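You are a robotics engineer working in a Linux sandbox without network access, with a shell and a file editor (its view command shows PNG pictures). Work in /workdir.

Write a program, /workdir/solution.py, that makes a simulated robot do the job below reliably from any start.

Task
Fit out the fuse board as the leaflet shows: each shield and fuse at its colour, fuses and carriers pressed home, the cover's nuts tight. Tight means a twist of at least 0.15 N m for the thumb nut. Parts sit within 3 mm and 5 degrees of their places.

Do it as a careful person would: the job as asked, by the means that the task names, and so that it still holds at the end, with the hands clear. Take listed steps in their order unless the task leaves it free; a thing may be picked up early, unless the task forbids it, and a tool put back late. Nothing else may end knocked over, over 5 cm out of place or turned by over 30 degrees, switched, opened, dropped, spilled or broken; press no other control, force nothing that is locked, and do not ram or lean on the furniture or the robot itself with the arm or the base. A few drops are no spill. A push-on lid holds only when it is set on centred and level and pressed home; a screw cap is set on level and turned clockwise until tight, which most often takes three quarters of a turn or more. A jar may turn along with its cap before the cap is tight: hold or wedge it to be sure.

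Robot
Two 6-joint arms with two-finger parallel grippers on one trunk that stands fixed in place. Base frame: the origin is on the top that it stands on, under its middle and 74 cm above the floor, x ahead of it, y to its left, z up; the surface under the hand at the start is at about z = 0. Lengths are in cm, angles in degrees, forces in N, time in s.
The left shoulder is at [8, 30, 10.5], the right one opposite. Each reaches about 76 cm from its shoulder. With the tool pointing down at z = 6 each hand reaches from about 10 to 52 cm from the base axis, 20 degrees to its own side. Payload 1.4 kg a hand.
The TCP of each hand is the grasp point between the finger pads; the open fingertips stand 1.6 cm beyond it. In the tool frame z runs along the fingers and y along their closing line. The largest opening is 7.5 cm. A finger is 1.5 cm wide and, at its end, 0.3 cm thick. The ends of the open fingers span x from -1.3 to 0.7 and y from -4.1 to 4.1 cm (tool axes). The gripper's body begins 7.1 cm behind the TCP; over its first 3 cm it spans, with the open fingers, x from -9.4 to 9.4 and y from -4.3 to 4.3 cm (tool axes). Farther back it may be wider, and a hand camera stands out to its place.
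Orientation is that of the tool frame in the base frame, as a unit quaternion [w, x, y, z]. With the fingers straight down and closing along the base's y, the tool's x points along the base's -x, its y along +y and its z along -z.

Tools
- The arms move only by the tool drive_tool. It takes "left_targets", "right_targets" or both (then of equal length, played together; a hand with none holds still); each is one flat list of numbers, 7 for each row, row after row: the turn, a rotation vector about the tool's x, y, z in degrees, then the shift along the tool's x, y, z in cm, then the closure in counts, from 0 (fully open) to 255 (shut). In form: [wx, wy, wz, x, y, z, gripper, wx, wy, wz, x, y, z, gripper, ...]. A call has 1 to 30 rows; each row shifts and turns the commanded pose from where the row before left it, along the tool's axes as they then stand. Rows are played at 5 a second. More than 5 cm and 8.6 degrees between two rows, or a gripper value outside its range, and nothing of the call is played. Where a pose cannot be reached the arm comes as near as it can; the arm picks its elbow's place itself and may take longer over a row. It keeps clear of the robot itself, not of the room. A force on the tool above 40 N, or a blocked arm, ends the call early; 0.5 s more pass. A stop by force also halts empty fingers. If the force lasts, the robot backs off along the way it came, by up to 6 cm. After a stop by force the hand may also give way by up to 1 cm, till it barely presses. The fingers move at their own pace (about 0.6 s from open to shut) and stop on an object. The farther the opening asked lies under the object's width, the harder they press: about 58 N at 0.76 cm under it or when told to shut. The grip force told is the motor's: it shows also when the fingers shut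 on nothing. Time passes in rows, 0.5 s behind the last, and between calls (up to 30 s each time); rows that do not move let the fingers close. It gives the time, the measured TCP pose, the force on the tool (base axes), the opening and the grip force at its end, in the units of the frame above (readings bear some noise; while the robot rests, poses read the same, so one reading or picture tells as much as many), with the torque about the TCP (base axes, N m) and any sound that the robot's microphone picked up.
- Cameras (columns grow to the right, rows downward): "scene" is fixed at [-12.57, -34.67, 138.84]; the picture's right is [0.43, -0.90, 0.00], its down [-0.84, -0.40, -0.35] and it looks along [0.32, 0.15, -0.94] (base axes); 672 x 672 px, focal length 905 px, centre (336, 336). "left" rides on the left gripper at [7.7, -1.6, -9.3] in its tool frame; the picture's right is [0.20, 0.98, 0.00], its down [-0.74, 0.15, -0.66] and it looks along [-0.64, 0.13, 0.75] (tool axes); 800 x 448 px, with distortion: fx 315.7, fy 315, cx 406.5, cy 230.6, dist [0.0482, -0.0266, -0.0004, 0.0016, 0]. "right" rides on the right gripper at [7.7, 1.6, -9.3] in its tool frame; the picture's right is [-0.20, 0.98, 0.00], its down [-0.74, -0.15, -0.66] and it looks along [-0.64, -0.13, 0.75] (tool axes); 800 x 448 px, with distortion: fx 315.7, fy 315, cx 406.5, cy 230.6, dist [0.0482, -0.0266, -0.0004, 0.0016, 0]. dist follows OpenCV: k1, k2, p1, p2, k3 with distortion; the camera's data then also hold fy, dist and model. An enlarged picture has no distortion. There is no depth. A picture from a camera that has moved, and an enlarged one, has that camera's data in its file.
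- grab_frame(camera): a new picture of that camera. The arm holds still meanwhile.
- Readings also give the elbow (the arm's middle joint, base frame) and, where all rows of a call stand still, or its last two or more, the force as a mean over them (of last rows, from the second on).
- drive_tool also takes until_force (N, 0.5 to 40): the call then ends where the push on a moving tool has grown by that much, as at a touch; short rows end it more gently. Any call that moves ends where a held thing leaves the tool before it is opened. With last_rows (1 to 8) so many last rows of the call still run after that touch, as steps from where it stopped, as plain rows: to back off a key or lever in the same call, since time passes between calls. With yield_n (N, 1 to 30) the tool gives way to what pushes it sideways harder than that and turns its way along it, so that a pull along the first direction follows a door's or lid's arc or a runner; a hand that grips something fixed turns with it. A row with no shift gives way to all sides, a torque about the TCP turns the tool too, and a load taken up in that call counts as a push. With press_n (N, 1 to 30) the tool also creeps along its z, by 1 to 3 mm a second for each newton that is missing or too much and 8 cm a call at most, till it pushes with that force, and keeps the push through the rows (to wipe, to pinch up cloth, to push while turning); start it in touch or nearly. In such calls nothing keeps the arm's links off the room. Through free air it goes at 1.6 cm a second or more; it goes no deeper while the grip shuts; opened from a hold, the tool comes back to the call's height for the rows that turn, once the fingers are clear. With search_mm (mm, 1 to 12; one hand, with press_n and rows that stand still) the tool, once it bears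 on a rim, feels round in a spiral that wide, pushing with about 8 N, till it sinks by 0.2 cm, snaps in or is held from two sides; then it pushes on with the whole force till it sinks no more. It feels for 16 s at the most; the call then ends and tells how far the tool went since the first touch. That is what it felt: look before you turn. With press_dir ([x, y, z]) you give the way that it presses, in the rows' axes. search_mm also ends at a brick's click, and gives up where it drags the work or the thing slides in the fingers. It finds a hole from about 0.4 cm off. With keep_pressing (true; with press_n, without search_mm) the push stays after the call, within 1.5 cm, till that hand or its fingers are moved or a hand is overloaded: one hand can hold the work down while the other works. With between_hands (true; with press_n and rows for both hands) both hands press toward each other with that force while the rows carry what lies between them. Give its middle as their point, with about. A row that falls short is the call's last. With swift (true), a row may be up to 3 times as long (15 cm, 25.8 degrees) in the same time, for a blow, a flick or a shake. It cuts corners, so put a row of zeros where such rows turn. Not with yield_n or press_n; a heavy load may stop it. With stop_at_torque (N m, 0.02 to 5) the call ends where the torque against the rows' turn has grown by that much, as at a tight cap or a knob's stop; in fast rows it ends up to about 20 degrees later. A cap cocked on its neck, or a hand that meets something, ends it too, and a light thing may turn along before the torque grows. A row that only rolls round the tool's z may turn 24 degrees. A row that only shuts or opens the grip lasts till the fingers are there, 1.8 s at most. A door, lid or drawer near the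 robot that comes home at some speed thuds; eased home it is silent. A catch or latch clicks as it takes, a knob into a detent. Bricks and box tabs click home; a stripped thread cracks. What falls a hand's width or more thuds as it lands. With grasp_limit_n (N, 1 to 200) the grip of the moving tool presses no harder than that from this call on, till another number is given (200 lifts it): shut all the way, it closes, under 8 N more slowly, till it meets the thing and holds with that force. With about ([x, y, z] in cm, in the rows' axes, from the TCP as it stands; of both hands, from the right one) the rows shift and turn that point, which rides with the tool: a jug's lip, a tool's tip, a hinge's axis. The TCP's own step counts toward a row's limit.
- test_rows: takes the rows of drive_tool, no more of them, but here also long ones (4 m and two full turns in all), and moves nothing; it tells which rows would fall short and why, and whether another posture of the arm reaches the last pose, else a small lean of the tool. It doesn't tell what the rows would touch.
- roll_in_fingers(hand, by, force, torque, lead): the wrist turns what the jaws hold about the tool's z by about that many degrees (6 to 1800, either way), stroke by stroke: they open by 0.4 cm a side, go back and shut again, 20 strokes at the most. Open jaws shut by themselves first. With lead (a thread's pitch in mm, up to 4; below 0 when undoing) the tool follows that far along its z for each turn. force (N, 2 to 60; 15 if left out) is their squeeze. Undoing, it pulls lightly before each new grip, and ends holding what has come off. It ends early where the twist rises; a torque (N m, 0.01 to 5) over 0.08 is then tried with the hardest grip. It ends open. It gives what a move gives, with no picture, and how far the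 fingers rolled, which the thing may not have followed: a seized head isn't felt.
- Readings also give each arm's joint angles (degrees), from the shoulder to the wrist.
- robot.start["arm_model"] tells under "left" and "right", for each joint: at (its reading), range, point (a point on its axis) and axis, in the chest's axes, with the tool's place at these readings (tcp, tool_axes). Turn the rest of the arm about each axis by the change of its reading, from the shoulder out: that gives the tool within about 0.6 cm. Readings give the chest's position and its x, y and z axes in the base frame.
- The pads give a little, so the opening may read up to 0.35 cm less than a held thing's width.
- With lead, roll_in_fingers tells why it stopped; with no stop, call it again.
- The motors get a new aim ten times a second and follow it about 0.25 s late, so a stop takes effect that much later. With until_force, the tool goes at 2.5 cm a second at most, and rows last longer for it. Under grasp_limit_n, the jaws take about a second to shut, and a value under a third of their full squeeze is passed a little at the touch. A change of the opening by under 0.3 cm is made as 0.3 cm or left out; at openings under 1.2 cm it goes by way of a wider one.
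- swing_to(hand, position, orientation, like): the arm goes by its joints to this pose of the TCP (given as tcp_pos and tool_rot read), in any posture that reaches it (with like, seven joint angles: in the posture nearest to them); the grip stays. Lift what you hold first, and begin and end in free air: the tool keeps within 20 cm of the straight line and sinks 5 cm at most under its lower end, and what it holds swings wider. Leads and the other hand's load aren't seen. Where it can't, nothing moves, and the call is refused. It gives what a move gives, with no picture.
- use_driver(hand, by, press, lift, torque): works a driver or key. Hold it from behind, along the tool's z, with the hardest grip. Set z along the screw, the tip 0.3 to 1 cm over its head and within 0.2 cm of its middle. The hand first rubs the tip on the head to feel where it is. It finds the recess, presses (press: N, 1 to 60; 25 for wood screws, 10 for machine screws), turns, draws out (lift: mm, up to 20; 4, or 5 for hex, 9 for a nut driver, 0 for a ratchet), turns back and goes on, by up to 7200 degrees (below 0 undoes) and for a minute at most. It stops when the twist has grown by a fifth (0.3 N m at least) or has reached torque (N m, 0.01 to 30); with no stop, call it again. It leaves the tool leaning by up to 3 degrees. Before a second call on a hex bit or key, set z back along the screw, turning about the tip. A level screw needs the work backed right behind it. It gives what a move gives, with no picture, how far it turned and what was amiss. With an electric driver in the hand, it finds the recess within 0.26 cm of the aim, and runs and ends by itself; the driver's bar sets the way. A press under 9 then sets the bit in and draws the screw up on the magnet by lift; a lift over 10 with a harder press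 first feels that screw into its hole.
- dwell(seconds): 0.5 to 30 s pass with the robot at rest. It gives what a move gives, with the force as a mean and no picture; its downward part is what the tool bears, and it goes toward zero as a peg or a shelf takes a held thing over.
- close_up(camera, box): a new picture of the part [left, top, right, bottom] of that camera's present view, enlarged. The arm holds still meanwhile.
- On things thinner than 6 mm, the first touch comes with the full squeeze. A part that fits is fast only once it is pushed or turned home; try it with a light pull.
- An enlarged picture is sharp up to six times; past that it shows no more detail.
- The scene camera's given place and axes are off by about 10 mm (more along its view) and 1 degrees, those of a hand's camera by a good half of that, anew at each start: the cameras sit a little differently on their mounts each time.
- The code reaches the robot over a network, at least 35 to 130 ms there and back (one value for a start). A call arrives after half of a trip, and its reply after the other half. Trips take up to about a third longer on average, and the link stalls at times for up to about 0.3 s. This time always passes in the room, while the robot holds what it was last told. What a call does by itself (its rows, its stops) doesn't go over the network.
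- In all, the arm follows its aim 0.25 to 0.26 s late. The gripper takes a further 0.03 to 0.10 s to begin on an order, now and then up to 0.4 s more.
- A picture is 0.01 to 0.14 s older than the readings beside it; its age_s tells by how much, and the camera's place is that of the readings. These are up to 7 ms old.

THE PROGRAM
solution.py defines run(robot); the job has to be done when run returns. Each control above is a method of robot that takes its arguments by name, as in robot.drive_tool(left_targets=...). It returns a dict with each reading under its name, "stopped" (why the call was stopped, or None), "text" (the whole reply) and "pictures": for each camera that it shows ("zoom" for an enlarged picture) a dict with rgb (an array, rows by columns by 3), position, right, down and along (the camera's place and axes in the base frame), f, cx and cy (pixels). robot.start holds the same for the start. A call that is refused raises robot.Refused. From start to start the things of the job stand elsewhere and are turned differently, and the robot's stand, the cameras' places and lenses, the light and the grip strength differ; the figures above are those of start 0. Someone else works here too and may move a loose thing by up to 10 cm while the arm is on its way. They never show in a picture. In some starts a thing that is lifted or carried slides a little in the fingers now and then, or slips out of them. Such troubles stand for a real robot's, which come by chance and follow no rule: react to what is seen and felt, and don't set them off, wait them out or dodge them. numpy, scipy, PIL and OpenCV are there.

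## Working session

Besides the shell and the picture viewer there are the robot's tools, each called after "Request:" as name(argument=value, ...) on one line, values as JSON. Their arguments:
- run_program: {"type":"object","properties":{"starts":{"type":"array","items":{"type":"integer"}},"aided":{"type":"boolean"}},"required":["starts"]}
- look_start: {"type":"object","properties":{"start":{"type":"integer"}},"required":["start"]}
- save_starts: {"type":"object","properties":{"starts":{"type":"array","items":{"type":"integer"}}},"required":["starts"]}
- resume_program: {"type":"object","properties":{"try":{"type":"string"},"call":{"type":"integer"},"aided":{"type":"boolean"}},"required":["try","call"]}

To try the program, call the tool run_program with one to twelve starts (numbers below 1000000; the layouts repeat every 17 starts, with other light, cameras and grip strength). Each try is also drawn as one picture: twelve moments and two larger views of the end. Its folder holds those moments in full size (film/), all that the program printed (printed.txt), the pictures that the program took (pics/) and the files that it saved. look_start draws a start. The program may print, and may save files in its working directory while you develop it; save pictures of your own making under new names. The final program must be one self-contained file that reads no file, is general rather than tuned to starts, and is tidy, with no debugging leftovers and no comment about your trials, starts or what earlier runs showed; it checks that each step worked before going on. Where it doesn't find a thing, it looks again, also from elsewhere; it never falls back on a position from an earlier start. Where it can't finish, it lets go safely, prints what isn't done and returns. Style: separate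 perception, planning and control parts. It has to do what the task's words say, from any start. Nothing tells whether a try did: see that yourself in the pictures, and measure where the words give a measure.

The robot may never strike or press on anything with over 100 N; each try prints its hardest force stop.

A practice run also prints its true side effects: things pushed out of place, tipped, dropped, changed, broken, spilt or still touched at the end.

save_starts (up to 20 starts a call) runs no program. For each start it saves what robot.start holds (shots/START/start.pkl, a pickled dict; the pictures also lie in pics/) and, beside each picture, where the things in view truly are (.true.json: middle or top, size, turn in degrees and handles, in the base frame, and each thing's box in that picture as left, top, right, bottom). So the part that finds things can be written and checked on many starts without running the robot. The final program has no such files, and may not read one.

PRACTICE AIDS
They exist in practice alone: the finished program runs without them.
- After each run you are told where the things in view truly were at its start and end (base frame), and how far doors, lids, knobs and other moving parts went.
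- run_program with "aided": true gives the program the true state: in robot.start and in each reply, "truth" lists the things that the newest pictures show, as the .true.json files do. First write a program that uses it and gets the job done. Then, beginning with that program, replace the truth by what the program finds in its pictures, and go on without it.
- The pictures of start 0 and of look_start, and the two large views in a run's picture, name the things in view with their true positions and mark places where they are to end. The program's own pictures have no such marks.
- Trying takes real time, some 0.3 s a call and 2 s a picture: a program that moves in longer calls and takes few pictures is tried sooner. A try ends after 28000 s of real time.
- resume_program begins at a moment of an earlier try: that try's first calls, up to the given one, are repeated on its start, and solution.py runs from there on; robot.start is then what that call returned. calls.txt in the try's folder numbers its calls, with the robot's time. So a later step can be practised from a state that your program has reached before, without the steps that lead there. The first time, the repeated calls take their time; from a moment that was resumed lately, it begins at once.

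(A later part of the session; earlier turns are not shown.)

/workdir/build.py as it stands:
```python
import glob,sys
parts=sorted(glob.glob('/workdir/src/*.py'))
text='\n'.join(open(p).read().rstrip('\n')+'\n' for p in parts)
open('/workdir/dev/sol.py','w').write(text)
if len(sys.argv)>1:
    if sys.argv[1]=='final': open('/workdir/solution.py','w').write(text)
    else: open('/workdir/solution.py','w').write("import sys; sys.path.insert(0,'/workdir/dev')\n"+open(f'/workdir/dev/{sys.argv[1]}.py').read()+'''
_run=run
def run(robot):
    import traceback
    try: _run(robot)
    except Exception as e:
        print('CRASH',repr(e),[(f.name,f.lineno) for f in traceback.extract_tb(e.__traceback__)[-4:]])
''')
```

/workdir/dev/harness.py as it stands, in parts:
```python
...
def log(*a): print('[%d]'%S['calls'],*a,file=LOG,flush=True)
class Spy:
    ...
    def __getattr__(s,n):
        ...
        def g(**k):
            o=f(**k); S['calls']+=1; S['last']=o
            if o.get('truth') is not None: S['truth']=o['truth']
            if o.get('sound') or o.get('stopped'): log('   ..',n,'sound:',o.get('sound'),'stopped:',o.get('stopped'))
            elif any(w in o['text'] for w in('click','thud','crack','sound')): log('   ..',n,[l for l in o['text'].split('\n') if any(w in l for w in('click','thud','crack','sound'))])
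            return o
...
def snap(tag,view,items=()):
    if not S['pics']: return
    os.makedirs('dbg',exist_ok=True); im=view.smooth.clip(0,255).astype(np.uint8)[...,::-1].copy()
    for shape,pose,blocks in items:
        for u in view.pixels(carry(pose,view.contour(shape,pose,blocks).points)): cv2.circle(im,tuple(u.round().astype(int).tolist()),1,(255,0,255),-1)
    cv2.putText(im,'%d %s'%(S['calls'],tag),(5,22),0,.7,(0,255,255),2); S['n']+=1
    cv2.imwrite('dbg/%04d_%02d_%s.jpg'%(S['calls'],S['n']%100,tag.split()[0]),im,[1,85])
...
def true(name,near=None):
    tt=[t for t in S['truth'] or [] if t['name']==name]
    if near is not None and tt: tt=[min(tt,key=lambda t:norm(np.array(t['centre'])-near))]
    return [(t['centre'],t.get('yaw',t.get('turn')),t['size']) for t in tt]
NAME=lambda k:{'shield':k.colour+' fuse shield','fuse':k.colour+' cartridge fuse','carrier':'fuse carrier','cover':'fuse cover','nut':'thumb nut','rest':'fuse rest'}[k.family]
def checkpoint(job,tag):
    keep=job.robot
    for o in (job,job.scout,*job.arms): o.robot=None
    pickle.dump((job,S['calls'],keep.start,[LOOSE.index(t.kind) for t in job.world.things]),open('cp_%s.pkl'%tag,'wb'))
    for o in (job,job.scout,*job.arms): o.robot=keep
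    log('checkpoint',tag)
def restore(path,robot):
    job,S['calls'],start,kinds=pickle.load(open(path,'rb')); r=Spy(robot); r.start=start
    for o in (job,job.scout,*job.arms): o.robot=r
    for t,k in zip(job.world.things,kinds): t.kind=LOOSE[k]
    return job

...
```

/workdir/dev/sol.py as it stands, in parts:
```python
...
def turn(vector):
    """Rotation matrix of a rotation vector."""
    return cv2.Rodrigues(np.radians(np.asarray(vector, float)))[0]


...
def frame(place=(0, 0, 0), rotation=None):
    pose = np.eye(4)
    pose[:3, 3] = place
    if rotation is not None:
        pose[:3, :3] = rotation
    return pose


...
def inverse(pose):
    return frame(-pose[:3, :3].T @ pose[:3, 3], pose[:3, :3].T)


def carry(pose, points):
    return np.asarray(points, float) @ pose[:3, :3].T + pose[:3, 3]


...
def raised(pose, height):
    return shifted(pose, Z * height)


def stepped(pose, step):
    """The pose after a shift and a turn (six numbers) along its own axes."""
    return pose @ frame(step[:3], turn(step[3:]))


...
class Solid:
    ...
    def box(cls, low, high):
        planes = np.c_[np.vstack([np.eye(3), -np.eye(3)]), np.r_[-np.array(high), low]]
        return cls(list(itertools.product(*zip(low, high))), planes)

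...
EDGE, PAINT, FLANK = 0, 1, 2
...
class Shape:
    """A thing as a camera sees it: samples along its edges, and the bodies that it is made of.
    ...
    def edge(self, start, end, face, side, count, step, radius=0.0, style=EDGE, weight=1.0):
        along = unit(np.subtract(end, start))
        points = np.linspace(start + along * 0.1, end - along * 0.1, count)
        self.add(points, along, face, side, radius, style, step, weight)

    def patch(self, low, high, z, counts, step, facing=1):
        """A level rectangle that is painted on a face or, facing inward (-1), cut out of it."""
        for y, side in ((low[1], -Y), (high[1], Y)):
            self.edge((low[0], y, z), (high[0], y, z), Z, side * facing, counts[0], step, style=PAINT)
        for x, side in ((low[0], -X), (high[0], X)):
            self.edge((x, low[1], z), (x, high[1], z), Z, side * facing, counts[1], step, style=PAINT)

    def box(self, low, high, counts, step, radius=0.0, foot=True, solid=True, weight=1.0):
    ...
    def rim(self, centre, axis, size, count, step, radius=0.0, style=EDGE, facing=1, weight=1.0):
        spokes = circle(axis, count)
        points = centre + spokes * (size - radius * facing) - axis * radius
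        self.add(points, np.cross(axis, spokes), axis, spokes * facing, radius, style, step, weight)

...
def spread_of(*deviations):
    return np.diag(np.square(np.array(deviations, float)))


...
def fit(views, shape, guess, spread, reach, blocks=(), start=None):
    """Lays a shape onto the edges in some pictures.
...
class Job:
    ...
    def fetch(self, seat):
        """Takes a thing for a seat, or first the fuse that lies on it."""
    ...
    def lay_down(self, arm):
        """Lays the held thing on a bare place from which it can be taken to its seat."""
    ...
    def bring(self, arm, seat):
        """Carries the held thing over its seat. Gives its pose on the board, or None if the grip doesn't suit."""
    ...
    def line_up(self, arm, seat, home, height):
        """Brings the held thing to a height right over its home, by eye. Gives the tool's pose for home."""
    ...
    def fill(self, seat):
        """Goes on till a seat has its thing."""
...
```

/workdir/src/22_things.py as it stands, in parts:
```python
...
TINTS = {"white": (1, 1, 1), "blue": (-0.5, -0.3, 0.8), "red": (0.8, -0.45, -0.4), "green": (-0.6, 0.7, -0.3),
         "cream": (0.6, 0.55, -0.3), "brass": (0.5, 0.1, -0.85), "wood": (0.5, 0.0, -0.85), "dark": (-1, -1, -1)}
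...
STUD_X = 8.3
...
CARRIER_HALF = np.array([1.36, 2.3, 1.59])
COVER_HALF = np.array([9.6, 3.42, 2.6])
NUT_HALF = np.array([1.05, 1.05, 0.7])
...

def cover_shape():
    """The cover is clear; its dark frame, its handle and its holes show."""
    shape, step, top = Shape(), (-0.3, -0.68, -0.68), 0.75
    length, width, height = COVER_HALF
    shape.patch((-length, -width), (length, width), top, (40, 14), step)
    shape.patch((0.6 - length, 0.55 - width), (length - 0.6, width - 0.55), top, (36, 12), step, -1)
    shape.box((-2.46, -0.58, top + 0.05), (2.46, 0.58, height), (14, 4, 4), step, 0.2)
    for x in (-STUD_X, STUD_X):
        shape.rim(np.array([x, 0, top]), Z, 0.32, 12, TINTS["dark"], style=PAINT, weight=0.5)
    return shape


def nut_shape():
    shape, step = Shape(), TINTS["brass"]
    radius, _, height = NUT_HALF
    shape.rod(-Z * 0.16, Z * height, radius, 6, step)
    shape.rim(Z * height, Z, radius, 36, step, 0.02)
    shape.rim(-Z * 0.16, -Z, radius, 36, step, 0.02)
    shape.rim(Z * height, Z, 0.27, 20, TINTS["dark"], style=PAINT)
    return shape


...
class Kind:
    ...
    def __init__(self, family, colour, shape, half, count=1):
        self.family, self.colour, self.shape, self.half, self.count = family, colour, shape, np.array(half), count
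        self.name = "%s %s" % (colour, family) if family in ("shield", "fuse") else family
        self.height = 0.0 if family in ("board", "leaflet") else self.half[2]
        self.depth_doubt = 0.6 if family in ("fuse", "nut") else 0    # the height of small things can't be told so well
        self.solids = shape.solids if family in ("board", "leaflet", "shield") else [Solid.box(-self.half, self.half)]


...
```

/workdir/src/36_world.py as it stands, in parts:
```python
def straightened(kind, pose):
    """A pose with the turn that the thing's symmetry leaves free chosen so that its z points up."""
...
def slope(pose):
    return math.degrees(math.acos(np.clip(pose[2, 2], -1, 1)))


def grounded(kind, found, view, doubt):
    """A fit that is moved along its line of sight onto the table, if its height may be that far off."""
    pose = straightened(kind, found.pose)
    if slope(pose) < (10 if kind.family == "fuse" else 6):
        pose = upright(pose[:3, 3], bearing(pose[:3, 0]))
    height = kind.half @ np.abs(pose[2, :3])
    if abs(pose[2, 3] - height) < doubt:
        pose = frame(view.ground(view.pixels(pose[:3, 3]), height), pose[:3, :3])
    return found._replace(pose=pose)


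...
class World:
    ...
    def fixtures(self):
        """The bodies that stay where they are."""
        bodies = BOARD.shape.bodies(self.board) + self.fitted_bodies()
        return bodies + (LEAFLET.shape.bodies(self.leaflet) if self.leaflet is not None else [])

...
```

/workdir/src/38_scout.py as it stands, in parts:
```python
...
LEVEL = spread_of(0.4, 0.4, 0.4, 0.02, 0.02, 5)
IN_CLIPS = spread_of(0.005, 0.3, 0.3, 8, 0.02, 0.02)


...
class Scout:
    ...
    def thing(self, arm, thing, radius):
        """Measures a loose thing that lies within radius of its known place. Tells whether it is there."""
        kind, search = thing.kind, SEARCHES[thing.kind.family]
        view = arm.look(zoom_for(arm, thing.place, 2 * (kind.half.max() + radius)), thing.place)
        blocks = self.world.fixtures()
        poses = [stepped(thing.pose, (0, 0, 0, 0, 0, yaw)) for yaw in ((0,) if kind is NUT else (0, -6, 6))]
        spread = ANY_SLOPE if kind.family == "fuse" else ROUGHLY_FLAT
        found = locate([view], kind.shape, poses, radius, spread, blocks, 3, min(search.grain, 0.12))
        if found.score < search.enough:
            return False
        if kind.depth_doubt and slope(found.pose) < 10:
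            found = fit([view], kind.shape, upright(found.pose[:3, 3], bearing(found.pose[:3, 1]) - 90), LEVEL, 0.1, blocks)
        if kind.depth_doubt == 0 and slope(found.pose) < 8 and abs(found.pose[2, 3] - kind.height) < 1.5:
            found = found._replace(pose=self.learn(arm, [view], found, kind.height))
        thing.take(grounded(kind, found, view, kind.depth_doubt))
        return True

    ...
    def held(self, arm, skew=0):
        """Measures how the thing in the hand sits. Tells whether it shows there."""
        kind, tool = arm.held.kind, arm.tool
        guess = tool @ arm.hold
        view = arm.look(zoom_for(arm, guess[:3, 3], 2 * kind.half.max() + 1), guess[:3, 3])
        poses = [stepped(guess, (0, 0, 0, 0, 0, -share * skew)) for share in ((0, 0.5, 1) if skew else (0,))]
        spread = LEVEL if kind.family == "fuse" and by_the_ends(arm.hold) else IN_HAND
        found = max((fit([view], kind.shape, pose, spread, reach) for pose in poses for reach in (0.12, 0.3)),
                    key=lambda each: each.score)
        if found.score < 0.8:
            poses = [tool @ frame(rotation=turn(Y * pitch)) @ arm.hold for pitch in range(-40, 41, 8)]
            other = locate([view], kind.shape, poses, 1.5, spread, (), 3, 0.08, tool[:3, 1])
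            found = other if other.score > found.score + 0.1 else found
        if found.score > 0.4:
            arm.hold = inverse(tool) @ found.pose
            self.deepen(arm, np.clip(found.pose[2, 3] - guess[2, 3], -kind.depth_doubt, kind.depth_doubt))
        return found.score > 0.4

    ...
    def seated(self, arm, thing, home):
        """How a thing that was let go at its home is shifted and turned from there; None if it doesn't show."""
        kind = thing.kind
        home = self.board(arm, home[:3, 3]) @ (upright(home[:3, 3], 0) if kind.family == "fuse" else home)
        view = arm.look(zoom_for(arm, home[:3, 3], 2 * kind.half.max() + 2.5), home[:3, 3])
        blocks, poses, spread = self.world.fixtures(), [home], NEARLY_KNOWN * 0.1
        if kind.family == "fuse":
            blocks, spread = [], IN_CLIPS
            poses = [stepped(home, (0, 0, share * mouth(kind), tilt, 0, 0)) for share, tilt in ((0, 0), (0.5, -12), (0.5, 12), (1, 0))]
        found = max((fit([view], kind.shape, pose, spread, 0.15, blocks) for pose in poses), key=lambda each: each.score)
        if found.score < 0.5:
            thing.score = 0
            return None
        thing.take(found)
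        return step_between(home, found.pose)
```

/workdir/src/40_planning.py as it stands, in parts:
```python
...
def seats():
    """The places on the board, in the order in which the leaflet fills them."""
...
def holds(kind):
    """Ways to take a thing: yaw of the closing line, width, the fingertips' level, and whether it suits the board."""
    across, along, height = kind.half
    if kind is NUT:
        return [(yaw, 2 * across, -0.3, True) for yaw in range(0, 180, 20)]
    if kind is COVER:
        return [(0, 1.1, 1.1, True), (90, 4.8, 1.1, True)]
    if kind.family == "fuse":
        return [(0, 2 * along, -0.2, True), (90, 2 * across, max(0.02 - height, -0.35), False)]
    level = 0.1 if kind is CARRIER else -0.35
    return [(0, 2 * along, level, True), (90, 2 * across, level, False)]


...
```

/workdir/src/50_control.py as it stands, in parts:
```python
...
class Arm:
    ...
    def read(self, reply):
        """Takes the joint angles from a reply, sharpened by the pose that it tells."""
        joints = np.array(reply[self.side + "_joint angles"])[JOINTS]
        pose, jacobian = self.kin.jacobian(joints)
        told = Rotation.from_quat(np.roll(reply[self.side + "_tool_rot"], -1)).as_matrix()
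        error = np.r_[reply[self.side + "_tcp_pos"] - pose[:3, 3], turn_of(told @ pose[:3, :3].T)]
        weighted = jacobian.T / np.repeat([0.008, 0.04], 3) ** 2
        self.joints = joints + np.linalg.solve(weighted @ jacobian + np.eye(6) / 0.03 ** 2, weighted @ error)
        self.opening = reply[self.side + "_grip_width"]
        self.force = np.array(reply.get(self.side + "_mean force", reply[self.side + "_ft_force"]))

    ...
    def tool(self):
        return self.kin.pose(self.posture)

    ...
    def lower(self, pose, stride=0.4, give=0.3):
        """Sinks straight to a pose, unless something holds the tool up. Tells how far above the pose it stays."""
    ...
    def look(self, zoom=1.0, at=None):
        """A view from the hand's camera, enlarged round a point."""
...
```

```bash
cd /workdir && cat > /tmp/ed.py <<'E'
def sub(path,a,b,n=1):
    path='/workdir/'+path; s=open(path).read(); assert a in s,(path,a); open(path,'w').write(s.replace(a,b,n))
def between(path,a,b,new):
    path='/workdir/'+path; s=open(path).read(); i=s.index(a); j=s.index(b,i+1) if b else len(s); open(path,'w').write(s[:i]+new+s[j:])
E
cp /tmp/ed.py dev/ed.py; python3 - <<'E'
import sys; sys.path.insert(0,'/workdir/dev')
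from ed import *
between('src/22_things.py','def cover_shape','def nut_shape','''def cover_shape():
    """The cover is clear; its dark frames, its handle and its holes show."""
    shape, step = Shape(), (-0.3, -0.68, -0.68)
    length, width, height = COVER_HALF
    shape.box((-length, -width, 0.71), (length, width, COVER_PLATE), (30, 12, 0), step, 0.03, False, False)
    shape.patch((-9.02, -2.89), (9.02, 2.89), COVER_PLATE, (30, 10), step, -1)
    shape.box((-2.465, -0.565, COVER_PLATE), (2.465, 0.565, height), (14, 4, 4), step, 0.15)
    for sign in (-1, 1):
        for x, y, z, side in ((length, width, 0.71, -Z), (9.5, 3.35, -1.96, Z), (9.5, 3.35, -height, -Z)):
            shape.edge((-x, sign * y, z), (x, sign * y, z), Y * sign, side, 24, step, style=PAINT)
            shape.edge((sign * x, -y, z), (sign * x, y, z), X * sign, side, 10, step, style=PAINT)
        shape.rim(np.array([sign * STUD_X, 0, 0.8]), Z, 0.34, 12, TINTS["dark"], style=PAINT, weight=0.5)
    return shape


''')
sub('src/22_things.py','COVER_HALF = np.array([9.6, 3.42, 2.6])','COVER_HALF = np.array([9.6, 3.47, 2.6])\nCOVER_PLATE = 0.85')
sub('src/22_things.py','''        self.solids = shape''','''        self.flat = 10 if self.depth_doubt else math.degrees(0.38 / self.half.max())    # the slope that passes for level
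        self.solids = shape''')
sub('src/36_world.py','(10 if kind.family == "fuse" else 6)','kind.flat')
sub('src/38_scout.py','''        if kind.depth_doubt and slope(found.pose) < 10:''','''        flat = slope(straightened(kind, found.pose)) < kind.flat
        if flat and kind.depth_doubt:''')
sub('src/38_scout.py','''        if kind.depth_doubt == 0 and slope(found.pose) < 8 and abs(found.pose[2, 3] - kind.height) < 1.5:''','''        elif flat and abs(found.pose[2, 3] - kind.height) < 0.8:''')
sub('src/38_scout.py','''            poses = [tool @ frame(rotation=turn(Y * pitch)) @ arm.hold for pitch in range(-40, 41, 8)]
''','''            poses = [tool @ frame(rotation=turn(Y * pitch)) @ arm.hold for pitch in range(-40, 41, 8)]
            poses += [stepped(guess, (0, 0, 0, *axis * angle)) for axis in (X, Y, Z) for angle in (-4, 4)]
''')
sub('src/38_scout.py','IN_CLIPS = spread_of(0.005, 0.3, 0.3, 8, 0.02, 0.02)\n','')
between('src/38_scout.py','        blocks, poses, spread = self.world.fixtures()','        found = max((fit([view], kind.shape, pose, spread, 0.15','''        sight = np.abs(carry(inverse(home), view.eye)[:2])
        turns = {"fuse": (8, 0.02, 0.02), "nut": (0.02, 0.02, 0.02)}.get(kind.family, (2, 2, 2))
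        spread = spread_of(*np.where(sight == sight.max(), 0.005, 0.3), 0.3, *turns)
        blocks = self.world.fixtures() if kind.family in ("shield", "carrier") else []
        poses = [raised(home, height) for height in (0, 0.35, 0.7)]
        if kind.family == "fuse":
            poses += [stepped(home, (0, 0, 0.35, tilt, 0, 0)) for tilt in (-12, 12)]
''')
sub('src/40_planning.py','return [(0, 1.1, 1.1, True), (90, 4.8, 1.1, True)]','return [(0, 1.1, 1.2, False), (90, 4.93, 1.2, True)]')
sub('dev/harness.py',"t['size']) for t in tt]","t.get('tilt'),t.get('foot_top_z')) for t in tt]")
sub('dev/harness.py',"'stopped:',o.get('stopped'))","'stopped:',o.get('stopped'),o.get('left_ft_force'),o.get('right_ft_force'))")
E
cat > dev/e_8.py <<'E'
from harness import *
def brief(o,side): return ' | '.join(l for l in o['text'].split('\n') if not l.startswith(('left_','right_','chest','clock','truth')))[:500]+' w %.2f'%o[side+'_grip_width']
def run(robot):
    job=restore('/workdir/runs/027_start30/cp_greencarrier.pkl',robot); W=job.world; S_=seats()
    for seat in S_[12:13]:
        log('==',seat.name); job.fill(seat); checkpoint(job,seat.name.replace(' ',''))
    seat=S_[13]
    for k in range(5):
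        if job.holder is None: job.fetch(seat)
        arm=job.holder
        if arm is None: continue
        home=job.bring(arm,seat)
        if home is not None: break
        job.lay_down(arm)
    pose=job.line_up(arm,seat,home,seat.entry); checkpoint(job,'nut'); spot=carry(W.board,home[:3,3]); T=lambda:true('thumb nut',np.array([32.5,-21.7,10]))
    arm.lower(pose,.2,.22); snap('touch',arm.look(3,spot)); log('>>',T(),arm.tool[:3,3]-pose[:3,3])
E
python3 build.py e_8; python3 lint.py
```

```text
(no output)
```

Request:
resume_program(try="027_start30", call=887, aided=true)

```text
start 30: the program ran to its end; ended at 1016 s after 68 calls; force stops 0; side effects: none; picture: runs/028_start30/film.png
truly, at the start (base frame, cm): white fuse shield middle [34.3, -2.3, 0.5], turned 114.0 degrees; blue fuse shield middle [38.8, -13.6, 0.5], turned -92.0 degrees; red fuse shield middle [44.2, 5.6, 0.5], turned -83.0 degrees; green fuse shield middle [43.0, -3.3, 0.5], turned 97.0 degrees; fuse cover middle [34.9, -62.8, 2.6], turned -91.0 degrees; white cartridge fuse middle [41.7, -8.2, 0.3], turned 40.0 degrees; blue cartridge fuse middle [11.5, -7.9, 0.5], turned 126.0 degrees; red cartridge fuse middle [21.2, 8.4, 0.6], turned 73.0 degrees; green cartridge fuse middle [31.4, -8.0, 0.8], turned -23.0 degrees; fuse carrier middle [12.4, -43.4, 1.6], turned -162.0 degrees; fuse carrier middle [17.8, -54.8, 1.6], turned -13.0 degrees; fuse carrier middle [24.3, -58.7, 1.6], turned -12.0 degrees; fuse carrier middle [26.5, -73.0, 1.6], turned 113.0 degrees; thumb nut middle [33.1, 22.3, 0.7], turned 140.0 degrees; thumb nut middle [18.4, 13.0, 0.7], turned 28.0 degrees; fuse board leaflet middle [58.6, -38.3, 13.3], turned -107.0 degrees
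truly, at the end (base frame, cm): fuse cover middle [32.4, -30.0, 8.3], turned -90.0 degrees; fuse carrier middle [32.5, -35.1, 6.8], turned 90.0 degrees; fuse carrier middle [32.5, -24.9, 6.8], turned 90.0 degrees; fuse carrier middle [32.5, -28.3, 6.8], turned -90.0 degrees; fuse carrier middle [32.5, -31.7, 6.8], turned 90.0 degrees; thumb nut middle [33.1, 22.3, 0.7], turned 140.0 degrees; thumb nut middle [17.3, 12.7, 0.7], turned 5.0 degrees; fuse rest middle [17.0, -7.1, 1.2], turned -121.0 degrees; large burner cap middle [21.5, 83.0, 0.6], turned -90.0 degrees; large burner base middle [39.5, 82.5, 1.2], turned -90.0 degrees
CRASH Setback("the fingers didn't shut on the nut as they should") [('run', 22), ('run', 10), ('fetch', 1850), ('take', 1870)]
```

```bash
cd /workdir; grep -v 'observe [0-9.]*s $' runs/028_start30/log.txt | cut -c1-170 | head -90; cat runs/028_start30/printed.txt
```

```text
[887] == cover
[887]    choose cover [ 35.18 -61.82   2.6 ] right cost 0.7 open 6.5 skew 0 lean 10 direct
[891]    thing r 0.94 [ 35.23 -62.05   2.47] slope 0.7 yaw 90.2 
[893]    thing r 0.91 [ 35.27 -62.04   2.54] slope 0.5 yaw 90.3 
[899]    held r 0.96 [ 35.07 -62.02   4.68] slope 0.2 yaw 90.1 grip [-0.01  0.07  2.82  8.   -7.8  89.59] w 4.96
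[904]    board r 0.90 [ 32.47 -29.12   0.01] slope 0.8 yaw -89.4 off [-0.01 -0.06  0.02 -0.66  0.25 -0.16] B [ 32.57 -29.14 -89.14]
[905]    held r 0.92 [ 32.49 -29.06  13.76] slope 0.4 yaw 90.9 grip [ 0.    0.07  2.82  8.04 -7.71 89.64] w 4.96
[910]    board r 0.87 [ 32.52 -29.17  -0.02] slope 0.8 yaw -89.2 off [ 0.01 -0.03 -0.01 -0.67  0.26 -0.06] B [ 32.57 -29.14 -89.14]
[911]    held r 0.85 [ 32.63 -29.07  13.45] slope 0.6 yaw 90.7 grip [-0.    0.07  2.82  8.03 -7.75 89.62] w 4.96
[929]    lower 0.33 z 11.09 F [-0.8  0.7  4.2]
[933]    board r 0.60 [ 32.59 -29.11   0.04] slope 0.3 yaw -89.0 off [-0.02  0.01  0.03 -0.01  0.25  0.08] B [ 32.57 -29.14 -89.13]
[934]    seated r 0.54 [ 32.58 -29.13   8.1 ] slope 1.0 yaw 90.7 
[934] >> seated cover [ 0.03  0.    0.02 -1.03  0.07 -0.28] [([32.4, -30.0, 8.3], -90.0, 0, [5.7, 10.9])]
[934] checkpoint cover
[935]    choose nut [17.56 12.68  1.81] right cost 0.3 open 3.7 skew 0 lean 0 direct
[940]    thing r 0.84 [18.61 13.59  2.38] slope 1.5 yaw -0.3 
[943]    thing r 0.93 [18.61 13.59  2.09] slope 0.0 yaw -0.5 
[945]    thing r 0.91 [18.63 13.61  2.08] slope 1.7 yaw -0.4 
[947]    thing r 0.94 [18.6  13.62  2.09] slope 1.6 yaw -0.2 
[949]    thing r 0.94 [18.6  13.64  2.11] slope 1.8 yaw -0.1 
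CRASH Setback("the fingers didn't shut on the nut as they should") [('run', 22), ('run', 10), ('fetch', 1850), ('take', 1870)]
```

```bash
cd /workdir && wc -l src/* && ls dev runs
```

```text
   19 src/00_head.py
  156 src/10_geometry.py
   84 src/20_shape.py
  209 src/22_things.py
   82 src/24_kinematics.py
  174 src/30_vision.py
   83 src/32_calibration.py
  145 src/34_detect.py
  123 src/36_world.py
  144 src/38_scout.py
  319 src/40_planning.py
  193 src/50_control.py
  281 src/60_job.py
 2012 total
dev:
__pycache__
ba.pkl
ba.py
ba2.pkl
base.py
boardfit.py
clipfit.py
data.py
e_1.py
e_2.py
e_3.py
e_4.py
e_5.py
e_6.py
e_7.py
e_8.py
e_9.py
e_survey.py
ed.py
edge0.py
fingerfit.py
fingerfit2.py
harness.py
kcal.py
kcal2.py
kin0.py
kobs.pkl
partfit.py
r_cover.py
r_fuse.py
r_gamma.py
r_look.py
r_parts.py
refine.py
rough.py
sol.py
t_board.py
t_guard.py
t_parts.py
t_parts2.py
t_plan.py
t_world.py
ws.py

runs:
002_start4
003_start4
004_start4
005_start16
005_start2
005_start9
006_start2
007_start2
008_start15
009_start0
010_start9
011_start17
011_start18
011_start19
011_start20
011_start21
011_start22
011_start23
011_start24
012_start25
012_start27
012_start28
012_start29
012_start30
012_start31
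012_start32
012_start33
013_start30
014_start30
015_start30
016_start30
017_start30
018_start30
019_start30
020_start30
021_start30
022_start30
023_start30
024_start30
025_start30
026_start30
027_start30
028_start30
```

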